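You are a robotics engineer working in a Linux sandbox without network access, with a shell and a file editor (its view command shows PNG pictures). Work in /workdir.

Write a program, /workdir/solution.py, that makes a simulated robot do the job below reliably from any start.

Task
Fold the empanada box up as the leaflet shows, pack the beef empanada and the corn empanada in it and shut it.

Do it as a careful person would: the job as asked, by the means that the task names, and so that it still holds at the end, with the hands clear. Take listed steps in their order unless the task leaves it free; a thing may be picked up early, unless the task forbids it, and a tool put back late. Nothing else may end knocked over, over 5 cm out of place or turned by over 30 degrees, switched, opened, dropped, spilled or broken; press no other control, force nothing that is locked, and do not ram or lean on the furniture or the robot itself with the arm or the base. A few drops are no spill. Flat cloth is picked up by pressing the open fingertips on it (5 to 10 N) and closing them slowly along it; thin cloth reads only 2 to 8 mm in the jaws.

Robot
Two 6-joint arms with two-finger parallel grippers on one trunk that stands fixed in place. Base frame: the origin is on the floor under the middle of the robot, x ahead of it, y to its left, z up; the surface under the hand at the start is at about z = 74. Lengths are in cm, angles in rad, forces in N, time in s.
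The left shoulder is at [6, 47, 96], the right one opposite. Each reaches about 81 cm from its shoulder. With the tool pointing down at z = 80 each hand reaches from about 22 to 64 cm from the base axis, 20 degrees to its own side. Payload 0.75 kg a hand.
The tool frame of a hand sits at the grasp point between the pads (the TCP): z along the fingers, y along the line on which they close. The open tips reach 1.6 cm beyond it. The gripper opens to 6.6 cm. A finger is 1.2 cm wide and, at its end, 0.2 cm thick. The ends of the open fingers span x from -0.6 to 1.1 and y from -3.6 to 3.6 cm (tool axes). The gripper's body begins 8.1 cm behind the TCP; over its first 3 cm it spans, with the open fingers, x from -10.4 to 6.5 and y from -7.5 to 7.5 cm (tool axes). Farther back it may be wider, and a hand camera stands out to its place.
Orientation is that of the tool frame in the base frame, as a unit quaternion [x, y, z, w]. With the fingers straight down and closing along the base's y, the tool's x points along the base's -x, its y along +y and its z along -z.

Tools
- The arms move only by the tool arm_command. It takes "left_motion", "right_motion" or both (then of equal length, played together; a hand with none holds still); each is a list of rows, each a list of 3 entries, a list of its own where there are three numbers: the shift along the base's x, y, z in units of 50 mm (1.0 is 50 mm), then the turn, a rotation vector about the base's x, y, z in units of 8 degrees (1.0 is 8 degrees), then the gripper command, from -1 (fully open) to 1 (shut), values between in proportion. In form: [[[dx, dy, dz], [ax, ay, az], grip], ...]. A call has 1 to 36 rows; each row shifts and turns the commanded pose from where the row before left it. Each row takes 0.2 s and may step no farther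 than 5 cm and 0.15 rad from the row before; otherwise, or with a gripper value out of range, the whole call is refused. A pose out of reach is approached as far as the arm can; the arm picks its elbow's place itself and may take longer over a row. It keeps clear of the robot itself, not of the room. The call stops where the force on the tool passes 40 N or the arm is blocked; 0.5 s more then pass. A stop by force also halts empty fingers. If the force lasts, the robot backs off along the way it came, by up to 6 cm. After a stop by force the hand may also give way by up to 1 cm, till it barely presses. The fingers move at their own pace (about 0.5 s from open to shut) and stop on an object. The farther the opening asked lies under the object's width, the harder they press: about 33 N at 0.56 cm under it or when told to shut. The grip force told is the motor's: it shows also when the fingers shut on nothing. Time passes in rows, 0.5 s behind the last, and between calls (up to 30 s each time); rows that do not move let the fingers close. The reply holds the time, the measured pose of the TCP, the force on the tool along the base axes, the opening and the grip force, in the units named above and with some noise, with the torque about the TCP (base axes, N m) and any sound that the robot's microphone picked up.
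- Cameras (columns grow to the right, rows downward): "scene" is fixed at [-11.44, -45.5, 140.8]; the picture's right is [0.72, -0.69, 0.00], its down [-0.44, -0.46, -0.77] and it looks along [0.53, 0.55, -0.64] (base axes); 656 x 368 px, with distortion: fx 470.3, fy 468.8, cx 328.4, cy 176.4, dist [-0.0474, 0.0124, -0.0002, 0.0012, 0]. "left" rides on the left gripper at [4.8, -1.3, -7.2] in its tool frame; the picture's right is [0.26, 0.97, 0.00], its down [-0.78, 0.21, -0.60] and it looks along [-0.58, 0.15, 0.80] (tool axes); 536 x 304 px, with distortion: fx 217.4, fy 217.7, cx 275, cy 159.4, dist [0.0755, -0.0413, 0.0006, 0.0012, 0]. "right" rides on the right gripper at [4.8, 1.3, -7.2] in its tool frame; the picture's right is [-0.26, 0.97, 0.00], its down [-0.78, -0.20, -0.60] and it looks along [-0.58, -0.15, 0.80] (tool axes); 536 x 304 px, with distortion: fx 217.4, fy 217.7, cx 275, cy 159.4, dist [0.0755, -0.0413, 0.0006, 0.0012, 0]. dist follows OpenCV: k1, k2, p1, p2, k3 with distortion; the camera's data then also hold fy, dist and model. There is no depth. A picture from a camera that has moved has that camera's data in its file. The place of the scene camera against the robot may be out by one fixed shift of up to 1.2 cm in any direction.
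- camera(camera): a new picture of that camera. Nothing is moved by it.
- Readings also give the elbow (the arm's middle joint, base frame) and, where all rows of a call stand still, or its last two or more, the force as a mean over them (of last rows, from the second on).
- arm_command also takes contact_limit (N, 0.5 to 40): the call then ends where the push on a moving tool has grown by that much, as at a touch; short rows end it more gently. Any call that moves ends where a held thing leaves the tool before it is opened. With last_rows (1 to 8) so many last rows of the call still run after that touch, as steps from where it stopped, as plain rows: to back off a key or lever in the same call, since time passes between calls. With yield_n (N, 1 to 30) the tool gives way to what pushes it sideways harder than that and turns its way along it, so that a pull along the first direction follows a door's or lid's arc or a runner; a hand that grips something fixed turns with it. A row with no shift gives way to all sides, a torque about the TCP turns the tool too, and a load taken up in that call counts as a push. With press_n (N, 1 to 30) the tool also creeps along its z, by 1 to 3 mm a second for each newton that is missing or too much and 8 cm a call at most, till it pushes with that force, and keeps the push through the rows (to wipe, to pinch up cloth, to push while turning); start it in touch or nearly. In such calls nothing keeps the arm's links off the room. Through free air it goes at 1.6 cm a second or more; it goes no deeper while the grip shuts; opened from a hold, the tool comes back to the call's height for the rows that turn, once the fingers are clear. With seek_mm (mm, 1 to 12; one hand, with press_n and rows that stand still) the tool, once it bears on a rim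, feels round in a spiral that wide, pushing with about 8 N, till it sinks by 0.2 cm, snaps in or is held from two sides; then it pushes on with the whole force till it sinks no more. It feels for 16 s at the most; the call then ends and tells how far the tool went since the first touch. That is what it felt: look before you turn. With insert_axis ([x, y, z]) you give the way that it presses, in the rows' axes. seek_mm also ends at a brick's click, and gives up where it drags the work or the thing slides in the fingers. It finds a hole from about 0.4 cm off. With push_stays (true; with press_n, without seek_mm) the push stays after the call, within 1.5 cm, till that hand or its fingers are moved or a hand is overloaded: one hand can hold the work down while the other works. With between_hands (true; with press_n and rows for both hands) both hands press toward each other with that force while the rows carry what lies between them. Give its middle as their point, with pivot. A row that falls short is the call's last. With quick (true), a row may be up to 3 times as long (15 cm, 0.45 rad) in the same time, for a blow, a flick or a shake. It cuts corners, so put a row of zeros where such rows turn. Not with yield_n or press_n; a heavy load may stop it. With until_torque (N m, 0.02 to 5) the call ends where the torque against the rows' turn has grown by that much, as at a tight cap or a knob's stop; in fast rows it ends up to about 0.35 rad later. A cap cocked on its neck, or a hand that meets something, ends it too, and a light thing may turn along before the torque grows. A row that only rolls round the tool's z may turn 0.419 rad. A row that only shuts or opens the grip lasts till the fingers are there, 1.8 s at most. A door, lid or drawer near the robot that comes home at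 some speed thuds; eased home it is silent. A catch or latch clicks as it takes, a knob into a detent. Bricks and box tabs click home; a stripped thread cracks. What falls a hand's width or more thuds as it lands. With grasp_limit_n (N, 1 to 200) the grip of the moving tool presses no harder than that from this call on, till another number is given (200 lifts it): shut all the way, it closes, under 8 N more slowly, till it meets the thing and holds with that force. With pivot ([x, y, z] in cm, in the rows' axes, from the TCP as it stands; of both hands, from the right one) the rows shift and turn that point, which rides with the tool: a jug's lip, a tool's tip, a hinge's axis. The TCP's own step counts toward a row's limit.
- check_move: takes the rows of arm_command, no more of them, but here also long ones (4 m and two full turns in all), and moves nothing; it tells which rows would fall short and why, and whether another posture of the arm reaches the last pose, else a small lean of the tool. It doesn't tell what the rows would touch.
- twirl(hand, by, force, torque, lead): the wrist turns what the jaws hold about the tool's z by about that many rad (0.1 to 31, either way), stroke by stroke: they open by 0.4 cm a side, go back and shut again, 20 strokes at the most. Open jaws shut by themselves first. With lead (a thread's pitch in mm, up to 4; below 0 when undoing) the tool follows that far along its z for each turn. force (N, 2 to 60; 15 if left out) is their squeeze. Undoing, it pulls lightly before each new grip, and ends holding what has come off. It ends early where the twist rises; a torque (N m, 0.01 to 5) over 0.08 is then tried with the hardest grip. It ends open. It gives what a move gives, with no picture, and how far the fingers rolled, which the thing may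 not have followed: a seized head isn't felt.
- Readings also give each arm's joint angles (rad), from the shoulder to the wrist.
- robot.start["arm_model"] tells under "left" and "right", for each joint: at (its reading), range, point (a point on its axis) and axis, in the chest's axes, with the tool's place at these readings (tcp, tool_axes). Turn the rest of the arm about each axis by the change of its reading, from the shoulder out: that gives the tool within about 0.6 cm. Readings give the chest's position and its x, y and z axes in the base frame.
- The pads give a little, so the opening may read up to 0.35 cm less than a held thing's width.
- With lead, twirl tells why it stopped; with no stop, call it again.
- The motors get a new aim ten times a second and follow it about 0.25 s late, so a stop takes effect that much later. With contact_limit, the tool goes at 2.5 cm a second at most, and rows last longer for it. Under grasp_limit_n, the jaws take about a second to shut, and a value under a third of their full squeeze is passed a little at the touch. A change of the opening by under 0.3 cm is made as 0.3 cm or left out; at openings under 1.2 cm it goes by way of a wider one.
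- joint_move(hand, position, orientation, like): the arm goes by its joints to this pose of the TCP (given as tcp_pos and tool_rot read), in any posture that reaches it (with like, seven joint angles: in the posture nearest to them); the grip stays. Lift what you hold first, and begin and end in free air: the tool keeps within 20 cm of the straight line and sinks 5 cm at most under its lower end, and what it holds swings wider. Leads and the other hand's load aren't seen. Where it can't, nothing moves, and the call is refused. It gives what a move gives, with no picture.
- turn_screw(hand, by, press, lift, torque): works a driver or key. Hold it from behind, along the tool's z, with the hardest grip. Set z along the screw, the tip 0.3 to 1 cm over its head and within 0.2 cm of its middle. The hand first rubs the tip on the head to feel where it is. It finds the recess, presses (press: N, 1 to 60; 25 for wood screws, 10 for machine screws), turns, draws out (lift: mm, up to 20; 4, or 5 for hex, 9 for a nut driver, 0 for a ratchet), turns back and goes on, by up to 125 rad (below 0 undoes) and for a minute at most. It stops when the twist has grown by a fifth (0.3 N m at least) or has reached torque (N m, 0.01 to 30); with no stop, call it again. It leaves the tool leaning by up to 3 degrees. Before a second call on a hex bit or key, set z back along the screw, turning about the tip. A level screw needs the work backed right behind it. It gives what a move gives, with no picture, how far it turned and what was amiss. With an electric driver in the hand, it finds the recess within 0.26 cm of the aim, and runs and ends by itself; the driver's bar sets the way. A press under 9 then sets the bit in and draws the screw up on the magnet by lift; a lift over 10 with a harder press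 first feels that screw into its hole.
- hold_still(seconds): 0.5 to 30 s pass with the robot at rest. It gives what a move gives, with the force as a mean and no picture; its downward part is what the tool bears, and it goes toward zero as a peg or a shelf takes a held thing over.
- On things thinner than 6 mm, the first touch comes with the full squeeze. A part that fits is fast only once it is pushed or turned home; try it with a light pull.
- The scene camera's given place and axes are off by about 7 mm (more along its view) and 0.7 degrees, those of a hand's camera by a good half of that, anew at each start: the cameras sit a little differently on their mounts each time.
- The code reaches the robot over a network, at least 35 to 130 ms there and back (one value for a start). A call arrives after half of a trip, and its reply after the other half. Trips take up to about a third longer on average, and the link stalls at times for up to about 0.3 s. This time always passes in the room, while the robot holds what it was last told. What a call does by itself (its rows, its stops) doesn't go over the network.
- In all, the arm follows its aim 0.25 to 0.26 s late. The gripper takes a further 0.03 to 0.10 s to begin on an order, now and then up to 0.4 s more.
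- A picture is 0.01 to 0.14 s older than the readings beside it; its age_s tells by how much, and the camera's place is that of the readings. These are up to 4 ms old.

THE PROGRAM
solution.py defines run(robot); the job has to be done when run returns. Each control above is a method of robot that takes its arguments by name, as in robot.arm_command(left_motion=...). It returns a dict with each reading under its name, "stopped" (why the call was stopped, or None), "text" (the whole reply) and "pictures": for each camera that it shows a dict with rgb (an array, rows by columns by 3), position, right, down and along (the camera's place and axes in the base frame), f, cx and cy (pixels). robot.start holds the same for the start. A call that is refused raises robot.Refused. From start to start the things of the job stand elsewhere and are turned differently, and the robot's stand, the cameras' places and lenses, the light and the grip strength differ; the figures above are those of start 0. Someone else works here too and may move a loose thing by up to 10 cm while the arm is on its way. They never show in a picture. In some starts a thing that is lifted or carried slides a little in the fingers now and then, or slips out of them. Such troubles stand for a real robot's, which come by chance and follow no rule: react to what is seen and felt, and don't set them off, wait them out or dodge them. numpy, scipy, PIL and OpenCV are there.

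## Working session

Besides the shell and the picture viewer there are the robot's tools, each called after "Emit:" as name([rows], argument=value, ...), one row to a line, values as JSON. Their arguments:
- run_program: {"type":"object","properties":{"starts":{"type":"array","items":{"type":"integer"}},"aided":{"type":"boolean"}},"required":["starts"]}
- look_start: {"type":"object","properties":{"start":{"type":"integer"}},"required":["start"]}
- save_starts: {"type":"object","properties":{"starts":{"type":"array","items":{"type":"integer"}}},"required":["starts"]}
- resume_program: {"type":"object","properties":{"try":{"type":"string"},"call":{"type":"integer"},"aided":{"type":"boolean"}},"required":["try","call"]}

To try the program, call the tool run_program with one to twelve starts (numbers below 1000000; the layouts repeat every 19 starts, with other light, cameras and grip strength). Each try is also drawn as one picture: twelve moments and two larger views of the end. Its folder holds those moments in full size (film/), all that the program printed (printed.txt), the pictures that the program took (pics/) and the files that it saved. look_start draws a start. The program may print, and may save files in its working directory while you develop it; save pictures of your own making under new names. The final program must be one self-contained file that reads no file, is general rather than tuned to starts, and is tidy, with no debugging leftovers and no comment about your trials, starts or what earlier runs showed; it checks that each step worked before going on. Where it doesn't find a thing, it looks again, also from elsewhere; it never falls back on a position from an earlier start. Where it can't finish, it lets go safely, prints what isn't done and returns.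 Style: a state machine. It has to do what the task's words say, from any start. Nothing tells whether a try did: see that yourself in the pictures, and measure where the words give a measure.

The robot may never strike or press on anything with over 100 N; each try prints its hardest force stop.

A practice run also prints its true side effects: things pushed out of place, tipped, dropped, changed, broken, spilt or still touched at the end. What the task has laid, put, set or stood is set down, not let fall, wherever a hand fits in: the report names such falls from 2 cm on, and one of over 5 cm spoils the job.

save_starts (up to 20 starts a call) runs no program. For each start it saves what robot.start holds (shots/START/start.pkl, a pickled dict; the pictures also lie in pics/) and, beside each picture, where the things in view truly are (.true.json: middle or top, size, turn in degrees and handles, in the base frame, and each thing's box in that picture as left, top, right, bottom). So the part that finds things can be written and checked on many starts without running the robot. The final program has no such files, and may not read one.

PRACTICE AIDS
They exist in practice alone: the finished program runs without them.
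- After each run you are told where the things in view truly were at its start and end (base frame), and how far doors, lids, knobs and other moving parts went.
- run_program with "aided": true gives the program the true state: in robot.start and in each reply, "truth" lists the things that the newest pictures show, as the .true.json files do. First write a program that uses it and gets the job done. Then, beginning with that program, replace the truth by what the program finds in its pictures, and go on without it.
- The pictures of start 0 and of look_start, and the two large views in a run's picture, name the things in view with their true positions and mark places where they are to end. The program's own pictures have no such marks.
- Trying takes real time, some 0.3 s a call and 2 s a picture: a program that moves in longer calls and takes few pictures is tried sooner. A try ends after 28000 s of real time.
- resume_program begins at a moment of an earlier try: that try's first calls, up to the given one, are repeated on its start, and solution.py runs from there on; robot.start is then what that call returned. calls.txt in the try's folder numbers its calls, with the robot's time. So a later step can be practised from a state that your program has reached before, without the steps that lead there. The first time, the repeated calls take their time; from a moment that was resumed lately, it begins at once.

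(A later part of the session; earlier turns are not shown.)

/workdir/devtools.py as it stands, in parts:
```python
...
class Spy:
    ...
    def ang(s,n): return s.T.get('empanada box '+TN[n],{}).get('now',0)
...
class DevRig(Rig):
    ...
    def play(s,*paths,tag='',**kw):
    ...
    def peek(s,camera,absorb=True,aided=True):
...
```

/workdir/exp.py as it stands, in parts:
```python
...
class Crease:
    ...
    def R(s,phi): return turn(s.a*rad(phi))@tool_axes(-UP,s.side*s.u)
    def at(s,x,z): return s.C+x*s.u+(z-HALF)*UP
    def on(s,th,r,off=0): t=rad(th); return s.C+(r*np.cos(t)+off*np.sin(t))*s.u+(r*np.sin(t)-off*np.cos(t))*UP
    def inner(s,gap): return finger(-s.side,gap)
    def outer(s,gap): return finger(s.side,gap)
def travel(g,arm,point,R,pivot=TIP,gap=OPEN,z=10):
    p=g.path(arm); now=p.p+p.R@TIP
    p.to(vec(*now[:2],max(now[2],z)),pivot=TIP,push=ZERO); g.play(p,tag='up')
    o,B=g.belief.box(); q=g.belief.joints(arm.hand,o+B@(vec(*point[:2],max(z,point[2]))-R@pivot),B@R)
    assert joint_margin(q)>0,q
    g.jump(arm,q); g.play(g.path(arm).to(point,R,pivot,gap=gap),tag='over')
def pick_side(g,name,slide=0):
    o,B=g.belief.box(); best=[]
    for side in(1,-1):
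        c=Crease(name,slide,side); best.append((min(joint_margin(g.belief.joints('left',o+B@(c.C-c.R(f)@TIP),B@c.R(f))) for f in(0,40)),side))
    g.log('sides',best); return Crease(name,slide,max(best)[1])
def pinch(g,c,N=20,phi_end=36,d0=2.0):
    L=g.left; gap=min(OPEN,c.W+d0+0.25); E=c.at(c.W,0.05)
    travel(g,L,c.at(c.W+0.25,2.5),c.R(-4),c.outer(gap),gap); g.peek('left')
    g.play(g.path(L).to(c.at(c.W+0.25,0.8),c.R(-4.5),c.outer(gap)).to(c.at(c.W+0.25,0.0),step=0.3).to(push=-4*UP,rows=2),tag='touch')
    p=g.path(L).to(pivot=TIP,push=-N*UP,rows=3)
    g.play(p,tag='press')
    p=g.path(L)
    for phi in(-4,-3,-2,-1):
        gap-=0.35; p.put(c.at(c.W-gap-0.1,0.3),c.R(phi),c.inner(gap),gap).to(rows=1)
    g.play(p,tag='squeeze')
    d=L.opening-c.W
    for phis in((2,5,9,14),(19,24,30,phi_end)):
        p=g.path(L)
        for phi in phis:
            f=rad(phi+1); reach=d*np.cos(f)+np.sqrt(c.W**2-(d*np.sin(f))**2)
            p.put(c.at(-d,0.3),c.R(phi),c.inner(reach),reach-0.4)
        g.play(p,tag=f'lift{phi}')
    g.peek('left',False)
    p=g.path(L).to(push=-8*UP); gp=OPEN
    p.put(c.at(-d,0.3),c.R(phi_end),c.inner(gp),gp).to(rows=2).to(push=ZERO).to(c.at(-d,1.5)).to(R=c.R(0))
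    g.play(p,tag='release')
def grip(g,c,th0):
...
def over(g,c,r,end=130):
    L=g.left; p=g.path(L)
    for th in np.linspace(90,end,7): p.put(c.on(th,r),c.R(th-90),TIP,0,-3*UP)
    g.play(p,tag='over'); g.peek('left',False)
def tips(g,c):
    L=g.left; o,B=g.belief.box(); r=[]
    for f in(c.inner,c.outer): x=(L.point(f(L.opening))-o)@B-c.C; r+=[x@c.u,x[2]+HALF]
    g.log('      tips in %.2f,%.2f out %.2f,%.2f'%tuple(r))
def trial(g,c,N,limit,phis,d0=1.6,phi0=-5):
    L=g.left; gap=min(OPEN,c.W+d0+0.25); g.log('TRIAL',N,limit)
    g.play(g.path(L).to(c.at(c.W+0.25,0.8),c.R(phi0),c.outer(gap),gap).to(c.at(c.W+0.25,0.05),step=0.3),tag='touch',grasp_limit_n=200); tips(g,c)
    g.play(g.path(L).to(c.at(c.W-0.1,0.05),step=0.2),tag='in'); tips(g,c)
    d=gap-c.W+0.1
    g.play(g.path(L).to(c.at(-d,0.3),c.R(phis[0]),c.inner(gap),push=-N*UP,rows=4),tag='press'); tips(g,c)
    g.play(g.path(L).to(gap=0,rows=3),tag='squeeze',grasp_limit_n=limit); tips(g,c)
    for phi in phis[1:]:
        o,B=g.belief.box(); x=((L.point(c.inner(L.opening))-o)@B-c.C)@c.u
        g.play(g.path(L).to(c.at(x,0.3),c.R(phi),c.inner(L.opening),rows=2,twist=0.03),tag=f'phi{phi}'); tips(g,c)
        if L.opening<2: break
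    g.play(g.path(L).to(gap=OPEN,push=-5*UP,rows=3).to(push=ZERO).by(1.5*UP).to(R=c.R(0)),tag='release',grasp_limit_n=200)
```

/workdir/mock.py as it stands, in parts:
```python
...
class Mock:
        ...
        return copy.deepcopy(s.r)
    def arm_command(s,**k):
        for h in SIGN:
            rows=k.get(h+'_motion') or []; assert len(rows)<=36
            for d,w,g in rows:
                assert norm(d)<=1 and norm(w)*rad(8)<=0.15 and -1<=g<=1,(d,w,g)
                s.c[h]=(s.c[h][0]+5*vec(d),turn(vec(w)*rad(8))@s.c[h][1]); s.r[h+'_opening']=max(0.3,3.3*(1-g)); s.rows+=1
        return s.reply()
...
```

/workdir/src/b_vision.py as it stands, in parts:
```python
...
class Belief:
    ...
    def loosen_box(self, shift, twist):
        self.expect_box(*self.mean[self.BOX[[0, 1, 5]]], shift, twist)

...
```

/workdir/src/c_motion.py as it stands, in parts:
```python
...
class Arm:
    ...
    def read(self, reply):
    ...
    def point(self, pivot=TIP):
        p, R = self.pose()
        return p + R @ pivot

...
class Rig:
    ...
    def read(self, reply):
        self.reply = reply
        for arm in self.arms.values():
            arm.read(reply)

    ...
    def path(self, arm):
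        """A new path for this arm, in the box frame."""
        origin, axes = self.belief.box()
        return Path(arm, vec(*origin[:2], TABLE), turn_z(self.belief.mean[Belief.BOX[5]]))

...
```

```bash
cd /workdir && ./ll
```

```text
/workdir/runs/016_start18
sides [(np.float64(0.30635017479960175), 1), (np.float64(0.30326523839042424), -1)]
TRIAL 20 10
14 touch |l e[-0.12,-0.14,0.02] 0.3 F[1,-0,5] o5.49/0 | 38.2,20.7,-20 
      tips in -1.46,0.53 out 4.01,0.08
15 in |l e[-0.44,-0.14,-0.01] 0.7 F[-8,-1,8] o5.58/2 | 38.2,20.7,-20 
      tips in -1.53,0.47 out 4.03,0.05
16 press |l e[-0.48,-0.13,-0.06] 0.9 F[-4,-1,25] o5.46/0 | 38.2,20.7,-20 
      tips in -1.45,0.25 out 4.01,0.00
17 squeeze |l e[-0.24,-0.12,-0.04] 0.9 F[-2,-1,21] o4.95/9 | 38.2,20.7,-20 
      tips in -1.44,0.25 out 3.51,0.03
18 phi-2 |l e[-0.01,-0.13,-0.04] 0.4 F[-1,-1,19] o4.95/10 | 38.2,20.7,-20 W-=1.6
      tips in -1.42,0.27 out 3.52,0.13
19 phi0 |l e[0.01,-0.14,-0.03] 0.2 F[-0,-0,16] o4.95/9 | 38.2,20.7,-20 W-=3.9
      tips in -1.43,0.27 out 3.52,0.28
20 phi3 |l e[-0,-0.13,-0.02] 0.3 F[-2,-1,18] o4.92/9 | 38.2,20.7,-20 W-=8
      tips in -1.41,0.29 out 3.50,0.57
21 phi7 |l e[0.35,-0.12,-0.1] 0.5 F[4,-0,13] o3.27/2 | 37.9,20.9,-20 W-=0
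      tips in -0.94,0.30 out 2.31,0.68
22 phi12 |l e[0.4,-0.11,-0.22] 0.8 F[1,-1,16] o1.14/0 | 37.6,21.1,-19 
      tips in -0.30,0.30 out 0.82,0.52
23 release |l e[-0,-0,-0] 0.0 F[1,1,0] o3.39/0 | 38.7,20.8,-19  stopped in row 3 (left hand): the force on the tool passed its limit at 45 N (the readings are from after the stop); the commanded pose is now the measured one TROUBL
    try: super().play(*paths,**kw)
         ~~~~~~~~~~~~^^^^^^^^^^^^^
  File "/workdir/src/c_motion.py", line 148, in play
    raise Trouble(self.reply['stopped'] or 'a move fell short')
sol.Trouble: stopped in row 3 (left hand): the force on the tool passed its limit at 45 N (the readings are from after the stop); the commanded pose is now the measured one
```

```bash
cd /workdir && python3 - <<'EOF'
s=open('exp.py').read()
s=s.replace("""        if L.opening<2: break
    g.play(g.path(L).to(gap=OPEN,push=-5*UP,rows=3).to(push=ZERO).by(1.5*UP).to(R=c.R(0)),tag='release',grasp_limit_n=200)""",
"""        if L.opening<c.W: break
    L.gap=gp=min(OPEN,L.opening+0.6)
    g.play(g.path(L).to(gap=gp,push=-3*UP,rows=2).to(push=ZERO).by(1.5*UP).to(R=c.R(0),gap=OPEN),tag='release',grasp_limit_n=200)
    g.belief.loosen_box(0.5,0.03); g.peek('left')""")
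s=s.replace("""    g.play(g.path(L).to(c.at(c.W-0.1,0.05),step=0.2),tag='in'); tips(g,c)
    d=gap-c.W+0.1""","    d=gap-c.W-0.25")
open('exp.py','w').write(s)
EOF
cat > solution.py <<'EOF'
import sys; sys.path.insert(0,'/workdir')
from exp import *
def run(robot):
    g=DevRig(robot,('015',13)); c=pick_side(g,'wing-')
    try:
      for N,limit,p0 in((24,15,-3.5),(30,20,-3.5),(30,25,-3.5)):
        trial(g,c,N,limit,(p0,0,4,7,10,14,20,27,35))
        if g.spy.ang('wing-')>10: break
      r=grip(g,c,g.spy.ang('wing-')); over(g,c,r)
      g.play(g.path(g.left).to(gap=3,push=ZERO,rows=3).by(6*UP),tag='off'); g.peek('left')
    except Trouble: pass
EOF
python3 mock.py 18 "{'wing-':20}" 2>&1 | tail -3
```

```text
    raise LinAlgError("SVD did not converge")
numpy.linalg.LinAlgError: SVD did not converge
```

Emit:
resume_program(try="015_start18", call=13, aided=true)

```text
start 18: the program ran to its end; ended at 53 s after 19 calls; force stops 1, the hardest at 48 N; side effects: none; picture: runs/017_start18/film.png
truly, at the start (base frame, cm): empanada box middle [38.2, 20.7, 74.1], turned -20.0 degrees; beef empanada middle [32.7, -26.9, 76.1], turned 78.0 degrees; empanada box inside top [38.3, 20.9, 74.3], turned -20.0 degrees; corn empanada middle [42.2, -30.1, 76.1], turned 63.0 degrees; serving board middle [37.4, -28.5, 74.4], turned 71.0 degrees; empanada box front wall middle [34.8, 11.4, 74.1], turned to -0.0 degrees (shut 90.0, open 0.0); empanada box left front ear middle [25.0, 14.7, 74.1], turned to -0.0 degrees (shut 90.0, open 0.0); empanada box wall top middle [33.9, 8.9, 74.1], turned to -0.0 degrees (shut 90.0, open 0.0); empanada box left side middle [28.4, 24.3, 74.1], turned to 0.0 degrees (shut 90.0, open 0.0); empanada box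 inner wall middle [33.1, 6.5, 74.1], turned to 0.0 degrees (shut 90.0, open 0.0); empanada box right front ear middle [44.5, 7.6, 74.1], turned to -0.0 degrees (shut 90.0, open 0.0); empanada box right side middle [48.0, 17.1, 74.1], turned to 0.0 degrees (shut 90.0, open 0.0); empanada box back wall middle [41.6, 30.0, 74.1], turned to -0.0 degrees (shut 90.0, open 0.0); empanada box left back ear middle [31.9, 33.5, 74.1], turned to 0.0 degrees (shut 90.0, open 0.0); empanada box right back ear middle [51.4, 26.4, 74.1], turned to 0.0 degrees (shut 90.0, open 0.0); empanada box lid middle [44.9, 38.8, 74.1], turned to 0.0 degrees (shut 90.0, open 0.0)
truly, at the end (base frame, cm): empanada box middle [37.7, 21.0, 74.2], turned -19.0 degrees; beef empanada middle [32.7, -26.9, 76.1], turned 78.0 degrees; empanada box inside top [37.7, 21.2, 74.3], turned -19.0 degrees; corn empanada middle [42.2, -30.1, 76.1], turned 63.0 degrees; empanada box left lid wing middle [35.2, 42.6, 74.5], turned to 10.3 degrees (shut 90.0, open 0.0); empanada box lid middle [44.0, 39.3, 74.2], turned to 0.0 degrees (shut 90.0, open 0.0); empanada box left back ear middle [31.1, 33.7, 74.2], turned to 0.0 degrees (shut 90.0, open 0.0); empanada box lid flap middle [46.9, 47.8, 74.2], turned to 0.2 degrees (shut 90.0, open 0.0); empanada box back wall middle [40.9, 30.4, 74.2], turned to -0.0 degrees (shut 90.0, open 0.0); empanada box right lid wing middle [53.0, 36.5, 74.2], turned to 0.0 degrees (shut 90.0, open 0.0); empanada box left side middle [27.8, 24.4, 74.2], turned to 0.0 degrees (shut 90.0, open 0.0); empanada box right back ear middle [50.7, 27.0, 74.2], turned to -0.0 degrees (shut 90.0, open 0.0); serving board middle [37.4, -28.5, 74.4], turned 71.0 degrees; empanada box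 right side middle [47.5, 17.6, 74.2], turned to 0.0 degrees (shut 90.0, open 0.0); empanada box left front ear middle [24.5, 14.8, 74.2], turned to 0.0 degrees (shut 90.0, open 0.0); empanada box front wall middle [34.5, 11.6, 74.2], turned to 0.0 degrees (shut 90.0, open 0.0)
truly, parts that move: empanada box front wall turns from 90 (shut) to 0 (open) degrees: -0 at the start, -0 to -0 on the way, 0 at the end; empanada box left front ear turns from 90 (shut) to 0 (open) degrees: -0 at the start, -0 to -0 on the way, 0 at the end; empanada box wall top turns from 90 (shut) to 0 (open) degrees: -0 at the start, -0 to -0 on the way, 0 at the end; empanada box left side turns from 90 (shut) to 0 (open) degrees: 0 at the start, 0 to 0 on the way, 0 at the end; empanada box inner wall turns from 90 (shut) to 0 (open) degrees: 0 at the start, 0 to 0 on the way, 0 at the end; empanada box right front ear turns from 90 (shut) to 0 (open) degrees: -0 at the start, -0 to -0 on the way, 0 at the end; empanada box right side turns from 90 (shut) to 0 (open) degrees: 0 at the start, 0 to 0 on the way, 0 at the end; empanada box back wall turns from 90 (shut) to 0 (open) degrees: -0 at the start, -0.1 to -0 on the way, -0 at the end
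```

```bash
cd /workdir && ./ll | sed -e ':a;N;$!ba;s/\n      tips/ tips/g'
```

```text
/workdir/runs/017_start18
sides [(np.float64(0.30635017479960175), 1), (np.float64(0.30326523839042424), -1)]
TRIAL 24 15
14 touch |l e[-0.09,-0.13,-0.01] 0.3 F[1,-0,4] o5.49/0 | 38.2,20.7,-20  tips in -1.48,0.50 out 3.99,0.05
15 press |l e[-0.17,-0.14,-0.06] 0.9 F[-1,-0,24] o5.37/0 | 38.2,20.7,-20  tips in -1.36,0.24 out 4.00,0.01
16 squeeze |l e[-0.05,-0.12,-0.05] 0.9 F[-1,-0,24] o4.89/16 | 38.1,20.7,-20  tips in -1.24,0.24 out 3.64,0.03
17 phi0 |l e[-0.01,-0.15,-0.04] 0.4 F[1,-0,18] o4.86/15 | 38.1,20.7,-20 W-=4.3 tips in -1.22,0.26 out 3.64,0.29
18 phi4 |l e[-0.01,-0.13,-0.05] 0.2 F[-2,-0,21] o4.83/14 | 38.1,20.7,-20 W-=9 tips in -1.19,0.26 out 3.62,0.61
19 phi7 |l e[0.02,-0.12,-0.04] 0.2 F[-0,-1,21] o4.83/14 | 38.1,20.7,-20 W-=13 tips in -1.21,0.27 out 3.58,0.85
20 phi10 |l e[0.39,-0.14,-0.18] 0.5 F[5,1,16] o2.58/2 | 37.8,20.9,-19 W-=0 tips in -0.49,0.31 out 2.06,0.74
21 release |l e[-0.04,-0.04,0.04] 0.4 F[4,0,-2] | 37.6,21.0,-19 
22 look left 63/64 d [0.9, 0.04, 0.01] [-0.0, 0.0, -1.2] sd [0.08, 0.1, 0.1] box [37.7, 21.0] -18.8 | 37.6,21.0,-19  | 
TRIAL 30 20
23 touch |l e[-0.05,-0.07,-0.01] 0.4 F[-0,0,8] o5.49/0 | 37.6,21.0,-19  tips in -1.52,0.53 out 3.95,0.04
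24 press |l e[-0.12,-0.1,-0.05] 0.8 F[4,2,26] o5.37/0 | 37.6,21.0,-19  tips in -1.41,0.25 out 3.95,-0.00
25 squeeze |l e[-0.11,-0.12,-0.04] 1.0 F[0,3,24] o4.8/16 | 37.6,21.0,-19 W-=0.6 tips in -1.14,0.25 out 3.66,0.03
26 phi0 |l e[-0.2,-0.09,-0.05] 0.9 F[0,1,22] o4.38/17 | 37.6,21.0,-19 W-=5.1 tips in -0.73,0.25 out 3.65,0.32
27 phi4 |l e[0.01,-0.09,-0.05] 0.1 F[-1,-0,25] o4.35/17 | 37.6,21.0,-19 W-=9 tips in -0.72,0.25 out 3.62,0.56
28 phi7 |l e[-0.01,-0.1,-0.02] 0.3 F[-3,-0,25] o4.35/16 | 37.6,21.0,-19 W-=12 tips in -0.71,0.29 out 3.61,0.80
29 phi10 |l e[0,-0.08,-0.02] 0.4 F[-4,-2,28] o4.32/17 | 37.6,21.0,-19 W-=16 tips in -0.69,0.29 out 3.56,1.02
30 phi14 |l e[0,-0.07,-0.03] 0.5 F[-6,-0,31] o4.29/16 | 37.6,21.0,-19 W-=20 tips in -0.68,0.27 out 3.49,1.28
31 phi20 |l e[-0.15,-0.07,-0.07] 0.4 F[-9,-1,33] o3.96/18 | 37.6,21.0,-19 W-=26 tips in -0.37,0.29 out 3.36,1.62
32 phi27 |l e[-0,0,-0] 0.0 F[-0,1,2] o3.87/0 | 37.7,21.0,-19 W-=10 stopped in row 5 (left hand): the force on the tool passed its limit at 48 N (the readings are from after the stop); the commanded pose is now the measured one TRO
```

```bash
cd /workdir && python3 - <<'EOF'
s=open('exp.py').read()
a=s.index('def pinch'); b=s.index('def tips')
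s=s[:a]+'''def where(g,c,pivot):
    o,B=g.belief.box(); x=(g.left.point(pivot)-o)@B-c.C; return x@c.u,x[2]+HALF
def pinch(g,c,N=27,limit=17,lat=4,end=25):
    L=g.left; gap=OPEN
    travel(g,L,c.at(c.W+0.3,2.5),c.R(-4),c.outer(gap),gap); g.peek('left')
    d=gap-c.W-0.3
    g.play(g.path(L).to(c.at(c.W+0.3,0.8),c.R(-4),c.outer(gap)).to(c.at(c.W+0.3,0.1),step=0.3).to(c.at(-d,0.3),c.R(-2.6),c.inner(gap),push=-N*UP,rows=4),tag='press'); tips(g,c)
    g.play(g.path(L).to(gap=0,rows=3),tag='squeeze',grasp_limit_n=limit); tips(g,c)
    for phi,n in((8,N-2),(16,N-6),(end,N-11)):
        x,_=where(g,c,c.inner(L.opening)); p=g.path(L); p.pivot=c.inner(L.opening)
        g.play(p.to(c.at(x,0.3),c.R(phi),push=-n*UP-lat*c.u,twist=0.035),tag=f'phi{phi}'); tips(g,c)
        if L.opening<c.W: break
    ok=L.opening>=c.W; gp=min(OPEN,L.opening+0.8)
    p=g.path(L)
    if ok: p.to(R=c.R(11),push=-12*UP,twist=0.06)
    g.play(p.to(gap=gp,push=ZERO,rows=1).by(0.5*UP).to(c.at(-0.8,1.2),c.R(0),c.inner(OPEN),OPEN),tag='release',grasp_limit_n=200)
    g.belief.loosen_box(0.3,0.02); g.peek('left'); return ok
def grip(g,c,th0):
    L=g.left
    g.play(g.path(L).to(c.at(-0.7,0.5),c.R(0),c.inner(OPEN),OPEN,step=0.7),tag='down')
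    h=c.on(th0,c.W,HALF)[2]-0.45
    for ths in((th0,th0+4,th0+9,th0+15,th0+22),np.linspace(th0+30,90,5)):
        p=g.path(L)
        for th in ths:
            t=rad(th); xo=c.W*np.cos(t)+HALF*np.sin(t); zt=c.on(th,c.W,HALF)[2]-h; xi=(zt-HALF)/np.tan(t)-HALF/np.sin(t) if th>th0 else -0.3
            gap=xo-xi; p.put(c.at(xo,zt),c.R(0),c.outer(gap),max(0,gap-0.35*(th>th0)) if th<89 else 0).to(rows=1)
        g.play(p,tag=f'close{th:.0f}')
    g.peek('left',False)
    return c.W-h
def over(g,c,r,end=128,last=176):
    L=g.left; p=g.path(L)
    for th in np.linspace(90,end,7): p.put(c.on(th,r),c.R(th-90),TIP,0,-4*UP)
    g.play(p,tag='over'); g.peek('left',False)
    I=c.at(-c.W-0.6,0.3)
    def key(p,th,push,share=0):
        O=c.on(th,r,HALF); gap=norm(O-I); phi=deg(np.arcsin((O-I)[2]/gap)); p.put(I+share*(O-I),c.R(phi),c.inner(gap)+share*(c.outer(gap)-c.inner(gap)),gap,-push*UP); return gap,phi
    p=g.path(L); gap,phi=key(g.path(L),end,0)
    for k in(0.25,0.5,0.75,1): p.put(c.on(end,r,HALF),c.R(end-90+(phi-end+90)*k),c.outer(gap*k),gap*k,-4*UP)
    key(p,end,10); g.play(p.to(rows=1),tag='land')
    p=g.path(L)
    for th in np.linspace(end,last,7)[1:]: key(p,th,10+10*(th-end)/(last-end),0.8*(th-end)/(last-end))
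    g.play(p.to(rows=5),tag='flat'); g.peek('left',False)
    p=g.path(L)
    for th in np.linspace(last,115,5)[1:]: key(p,th,8)
    p.to(c.on(100,r,0.6),c.R(10),c.outer(OPEN),OPEN,ZERO,rows=3).to(c.at(1.6,r),c.R(0)).by(5*UP)
    g.play(p,tag='free'); g.belief.loosen_box(0.3,0.02); g.peek('left')
'''+s[b:s.index('def trial')]
s=s.replace("for f in(0,40))","for f in(0,40))+0.2*side")
open('exp.py','w').write(s)
EOF
cat > solution.py <<'EOF'
import sys; sys.path.insert(0,'/workdir')
from exp import *
def run(robot):
    g=DevRig(robot,('015',9))
    for name in('wing-','side-','flap','side+'):
      try:
        c=pick_side(g,name)
        for k in range(2):
            if pinch(g,c,limit=17+2*k,N=27+2*k): break
        else: continue
        r=grip(g,c,g.spy.ang(name)); over(g,c,r)
      except Trouble:
        g.play(g.path(g.left).by(1*UP,push=ZERO).to(gap=OPEN).by(5*UP),tag='off',grasp_limit_n=200); g.belief.loosen_box(0.5,0.03); g.peek('left')
EOF
sed -i "s/s.r\[h+'_opening'\]=max(0.3,3.3\*(1-g))/s.r[h+'_opening']=max(0.3,3.3*(1-g)) if s.lim>100 or g<0.99 else 5.9/; s/    def arm_command(s,\*\*k):/    lim=200\n    def arm_command(s,**k):\n        s.lim=k.get('grasp_limit_n',s.lim)/" mock.py
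python3 mock.py 18 "{'wing-':20,'side-':20,'flap':20,'side+':20}" 2>&1 | tail -3; grep -c TROUB /tmp/mock/log.txt
```

```text
mock ok 82.80000000000001 s
0
```

```bash
cd /workdir && ls -la . src runs && cat solution.py && cat exp.py
```

```text
.:
total 156
drwxr-xr-x  9 agent agent 4096 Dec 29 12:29 .
drwxr-xr-x 22 root  root  4096 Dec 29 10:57 ..
drwxr-xr-x  2 agent agent 4096 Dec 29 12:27 __pycache__
-rw-r--r--  1 agent agent 6277 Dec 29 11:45 ctl.py
-rw-r--r--  1 agent agent 4350 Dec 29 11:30 dev.py
-rw-r--r--  1 agent agent 5735 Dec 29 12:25 devtools.py
-rw-r--r--  1 agent agent 4809 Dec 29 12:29 exp.py
-rw-r--r--  1 agent agent  946 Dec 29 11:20 geo0.py
-rw-r--r--  1 agent agent  848 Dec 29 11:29 id1.py
-rw-r--r--  1 agent agent  999 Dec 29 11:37 id2.py
-rw-r--r--  1 agent agent  572 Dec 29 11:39 id3.py
-rw-r--r--  1 agent agent 1659 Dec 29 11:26 kin.py
-rwxr-xr-x  1 agent agent  132 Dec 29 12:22 ll
-rw-r--r--  1 agent agent 2662 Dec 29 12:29 mock.py
-rw-r--r--  1 agent agent  784 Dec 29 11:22 mont.py
drwxr-xr-x  2 agent agent 4096 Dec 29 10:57 pics
drwxr-xr-x 20 agent agent 4096 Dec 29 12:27 runs
drwxr-xr-x 21 agent agent 4096 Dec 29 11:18 shots
-rw-r--r--  1 agent agent  517 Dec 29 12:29 solution.py
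drwxr-xr-x  2 agent agent 4096 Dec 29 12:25 src
drwxr-xr-x  3 agent agent 4096 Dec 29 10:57 start0
-rw-r--r--  1 agent agent 1582 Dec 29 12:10 t1.py
-rw-r--r--  1 agent agent 1335 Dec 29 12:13 t2.py
-rw-r--r--  1 agent agent  909 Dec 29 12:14 t3.py
-rw-r--r--  1 agent agent 1684 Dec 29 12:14 t4.py
-rw-r--r--  1 agent agent 1442 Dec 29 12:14 t5.py
-rw-r--r--  1 agent agent  710 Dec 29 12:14 t6.py
-rw-r--r--  1 agent agent 3391 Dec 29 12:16 t7.py
-rw-r--r--  1 agent agent 1403 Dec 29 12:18 t8.py
drwxr-xr-x  2 agent agent 4096 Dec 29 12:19 v
-rw-r--r--  1 agent agent 9768 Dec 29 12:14 vis.py
-rw-r--r--  1 agent agent 1475 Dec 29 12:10 vis0.py

runs:
total 80
drwxr-xr-x 20 agent agent 4096 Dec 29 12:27 .
drwxr-xr-x  9 agent agent 4096 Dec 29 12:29 ..
drwxr-xr-x  4 agent agent 4096 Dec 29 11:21 002_start0
drwxr-xr-x  4 agent agent 4096 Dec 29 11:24 003_start7
drwxr-xr-x  4 agent agent 4096 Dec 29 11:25 004_start7
drwxr-xr-x  4 agent agent 4096 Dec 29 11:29 005_start26
drwxr-xr-x  4 agent agent 4096 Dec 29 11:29 005_start7
drwxr-xr-x  4 agent agent 4096 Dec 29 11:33 006_start15
drwxr-xr-x  4 agent agent 4096 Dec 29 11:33 006_start7
drwxr-xr-x  4 agent agent 4096 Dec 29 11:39 007_start7
drwxr-xr-x  4 agent agent 4096 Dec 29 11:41 008_start7
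drwxr-xr-x  4 agent agent 4096 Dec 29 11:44 009_start7
drwxr-xr-x  4 agent agent 4096 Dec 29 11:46 010_start7
drwxr-xr-x  4 agent agent 4096 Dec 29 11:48 011_start7
drwxr-xr-x  4 agent agent 4096 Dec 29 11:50 012_start8
drwxr-xr-x  4 agent agent 4096 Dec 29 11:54 013_start8
drwxr-xr-x  4 agent agent 4096 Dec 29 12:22 014_start18
drwxr-xr-x  4 agent agent 4096 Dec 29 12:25 015_start18
drwxr-xr-x  4 agent agent 4096 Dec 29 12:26 016_start18
drwxr-xr-x  4 agent agent 4096 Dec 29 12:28 017_start18

src:
total 44
drwxr-xr-x 2 agent agent  4096 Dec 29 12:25 .
drwxr-xr-x 9 agent agent  4096 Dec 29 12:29 ..
-rw-r--r-- 1 agent agent  9128 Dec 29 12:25 a_geom.py
-rw-r--r-- 1 agent agent 15446 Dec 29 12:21 b_vision.py
-rw-r--r-- 1 agent agent  7518 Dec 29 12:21 c_motion.py
import sys; sys.path.insert(0,'/workdir')
from exp import *
def run(robot):
    g=DevRig(robot,('015',9))
    for name in('wing-','side-','flap','side+'):
      try:
        c=pick_side(g,name)
        for k in range(2):
            if pinch(g,c,limit=17+2*k,N=27+2*k): break
        else: continue
        r=grip(g,c,g.spy.ang(name)); over(g,c,r)
      except Trouble:
        g.play(g.path(g.left).by(1*UP,push=ZERO).to(gap=OPEN).by(5*UP),tag='off',grasp_limit_n=200); g.belief.loosen_box(0.5,0.03); g.peek('left')
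from devtools import *
def survey(g):
    b=g.belief; L=g.left
    for h in SIGN: g.log('mount',h,b.calibrate_mount(g.view(h,g.robot.start['pictures'][h])))
    b.expect_box(*g.spy.pose(),0.3,0.02)
    g.jump(g.right,inverse('right',vec(28,-35,100),tool_axes(-UP,EY)))
    o,B=b.box(); c=o+B@vec(0,8,0)
    for off,az,tilt in (((-4,12,24),-60,0),((-8,0,20),20,10),((-4,-8,20),-150,-10),((-10,10,16),-60,25)):
        d=vec(np.cos(rad(az)),np.sin(rad(az)),0); z=leaning(d,-tilt)
        # camera looks along tool -x: toward -d
        R=tool_axes(z,np.cross(z,d))
        q=b.joints('left',c+vec(off)+d*8,R)
        if joint_margin(q)<0: g.log('skip',q); continue
        g.jump(L,q); g.peek('left')
class Crease:
    def __init__(s,name,slide=0.,side=1):
        i=INDEX[name]; s.name=name; s.u,s.a,s.W,s.side=OUT[i],AXIS[i],WIDTH[i],side; s.C=HINGE[i]+slide*s.a
    def R(s,phi): return turn(s.a*rad(phi))@tool_axes(-UP,s.side*s.u)
    def at(s,x,z): return s.C+x*s.u+(z-HALF)*UP
    def on(s,th,r,off=0): t=rad(th); return s.C+(r*np.cos(t)+off*np.sin(t))*s.u+(r*np.sin(t)-off*np.cos(t))*UP
    def inner(s,gap): return finger(-s.side,gap)
    def outer(s,gap): return finger(s.side,gap)
def travel(g,arm,point,R,pivot=TIP,gap=OPEN,z=10):
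    p=g.path(arm); now=p.p+p.R@TIP
    p.to(vec(*now[:2],max(now[2],z)),pivot=TIP,push=ZERO); g.play(p,tag='up')
    o,B=g.belief.box(); q=g.belief.joints(arm.hand,o+B@(vec(*point[:2],max(z,point[2]))-R@pivot),B@R)
    assert joint_margin(q)>0,q
    g.jump(arm,q); g.play(g.path(arm).to(point,R,pivot,gap=gap),tag='over')
def pick_side(g,name,slide=0):
    o,B=g.belief.box(); best=[]
    for side in(1,-1):
        c=Crease(name,slide,side); best.append((min(joint_margin(g.belief.joints('left',o+B@(c.C-c.R(f)@TIP),B@c.R(f))) for f in(0,40))+0.2*side,side))
    g.log('sides',best); return Crease(name,slide,max(best)[1])
def where(g,c,pivot):
    o,B=g.belief.box(); x=(g.left.point(pivot)-o)@B-c.C; return x@c.u,x[2]+HALF
def pinch(g,c,N=27,limit=17,lat=4,end=25):
    L=g.left; gap=OPEN
    travel(g,L,c.at(c.W+0.3,2.5),c.R(-4),c.outer(gap),gap); g.peek('left')
    d=gap-c.W-0.3
    g.play(g.path(L).to(c.at(c.W+0.3,0.8),c.R(-4),c.outer(gap)).to(c.at(c.W+0.3,0.1),step=0.3).to(c.at(-d,0.3),c.R(-2.6),c.inner(gap),push=-N*UP,rows=4),tag='press'); tips(g,c)
    g.play(g.path(L).to(gap=0,rows=3),tag='squeeze',grasp_limit_n=limit); tips(g,c)
    for phi,n in((8,N-2),(16,N-6),(end,N-11)):
        x,_=where(g,c,c.inner(L.opening)); p=g.path(L); p.pivot=c.inner(L.opening)
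        g.play(p.to(c.at(x,0.3),c.R(phi),push=-n*UP-lat*c.u,twist=0.035),tag=f'phi{phi}'); tips(g,c)
        if L.opening<c.W: break
    ok=L.opening>=c.W; gp=min(OPEN,L.opening+0.8)
    p=g.path(L)
    if ok: p.to(R=c.R(11),push=-12*UP,twist=0.06)
    g.play(p.to(gap=gp,push=ZERO,rows=1).by(0.5*UP).to(c.at(-0.8,1.2),c.R(0),c.inner(OPEN),OPEN),tag='release',grasp_limit_n=200)
    g.belief.loosen_box(0.3,0.02); g.peek('left'); return ok
def grip(g,c,th0):
    L=g.left
    g.play(g.path(L).to(c.at(-0.7,0.5),c.R(0),c.inner(OPEN),OPEN,step=0.7),tag='down')
    h=c.on(th0,c.W,HALF)[2]-0.45
    for ths in((th0,th0+4,th0+9,th0+15,th0+22),np.linspace(th0+30,90,5)):
        p=g.path(L)
        for th in ths:
            t=rad(th); xo=c.W*np.cos(t)+HALF*np.sin(t); zt=c.on(th,c.W,HALF)[2]-h; xi=(zt-HALF)/np.tan(t)-HALF/np.sin(t) if th>th0 else -0.3
            gap=xo-xi; p.put(c.at(xo,zt),c.R(0),c.outer(gap),max(0,gap-0.35*(th>th0)) if th<89 else 0).to(rows=1)
        g.play(p,tag=f'close{th:.0f}')
    g.peek('left',False)
    return c.W-h
def over(g,c,r,end=128,last=176):
    L=g.left; p=g.path(L)
    for th in np.linspace(90,end,7): p.put(c.on(th,r),c.R(th-90),TIP,0,-4*UP)
    g.play(p,tag='over'); g.peek('left',False)
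    I=c.at(-c.W-0.6,0.3)
    def key(p,th,push,share=0):
        O=c.on(th,r,HALF); gap=norm(O-I); phi=deg(np.arcsin((O-I)[2]/gap)); p.put(I+share*(O-I),c.R(phi),c.inner(gap)+share*(c.outer(gap)-c.inner(gap)),gap,-push*UP); return gap,phi
    p=g.path(L); gap,phi=key(g.path(L),end,0)
    for k in(0.25,0.5,0.75,1): p.put(c.on(end,r,HALF),c.R(end-90+(phi-end+90)*k),c.outer(gap*k),gap*k,-4*UP)
    key(p,end,10); g.play(p.to(rows=1),tag='land')
    p=g.path(L)
    for th in np.linspace(end,last,7)[1:]: key(p,th,10+10*(th-end)/(last-end),0.8*(th-end)/(last-end))
    g.play(p.to(rows=5),tag='flat'); g.peek('left',False)
    p=g.path(L)
    for th in np.linspace(last,115,5)[1:]: key(p,th,8)
    p.to(c.on(100,r,0.6),c.R(10),c.outer(OPEN),OPEN,ZERO,rows=3).to(c.at(1.6,r),c.R(0)).by(5*UP)
    g.play(p,tag='free'); g.belief.loosen_box(0.3,0.02); g.peek('left')
def tips(g,c):
    L=g.left; o,B=g.belief.box(); r=[]
    for f in(c.inner,c.outer): x=(L.point(f(L.opening))-o)@B-c.C; r+=[x@c.u,x[2]+HALF]
    g.log('      tips in %.2f,%.2f out %.2f,%.2f'%tuple(r))
```

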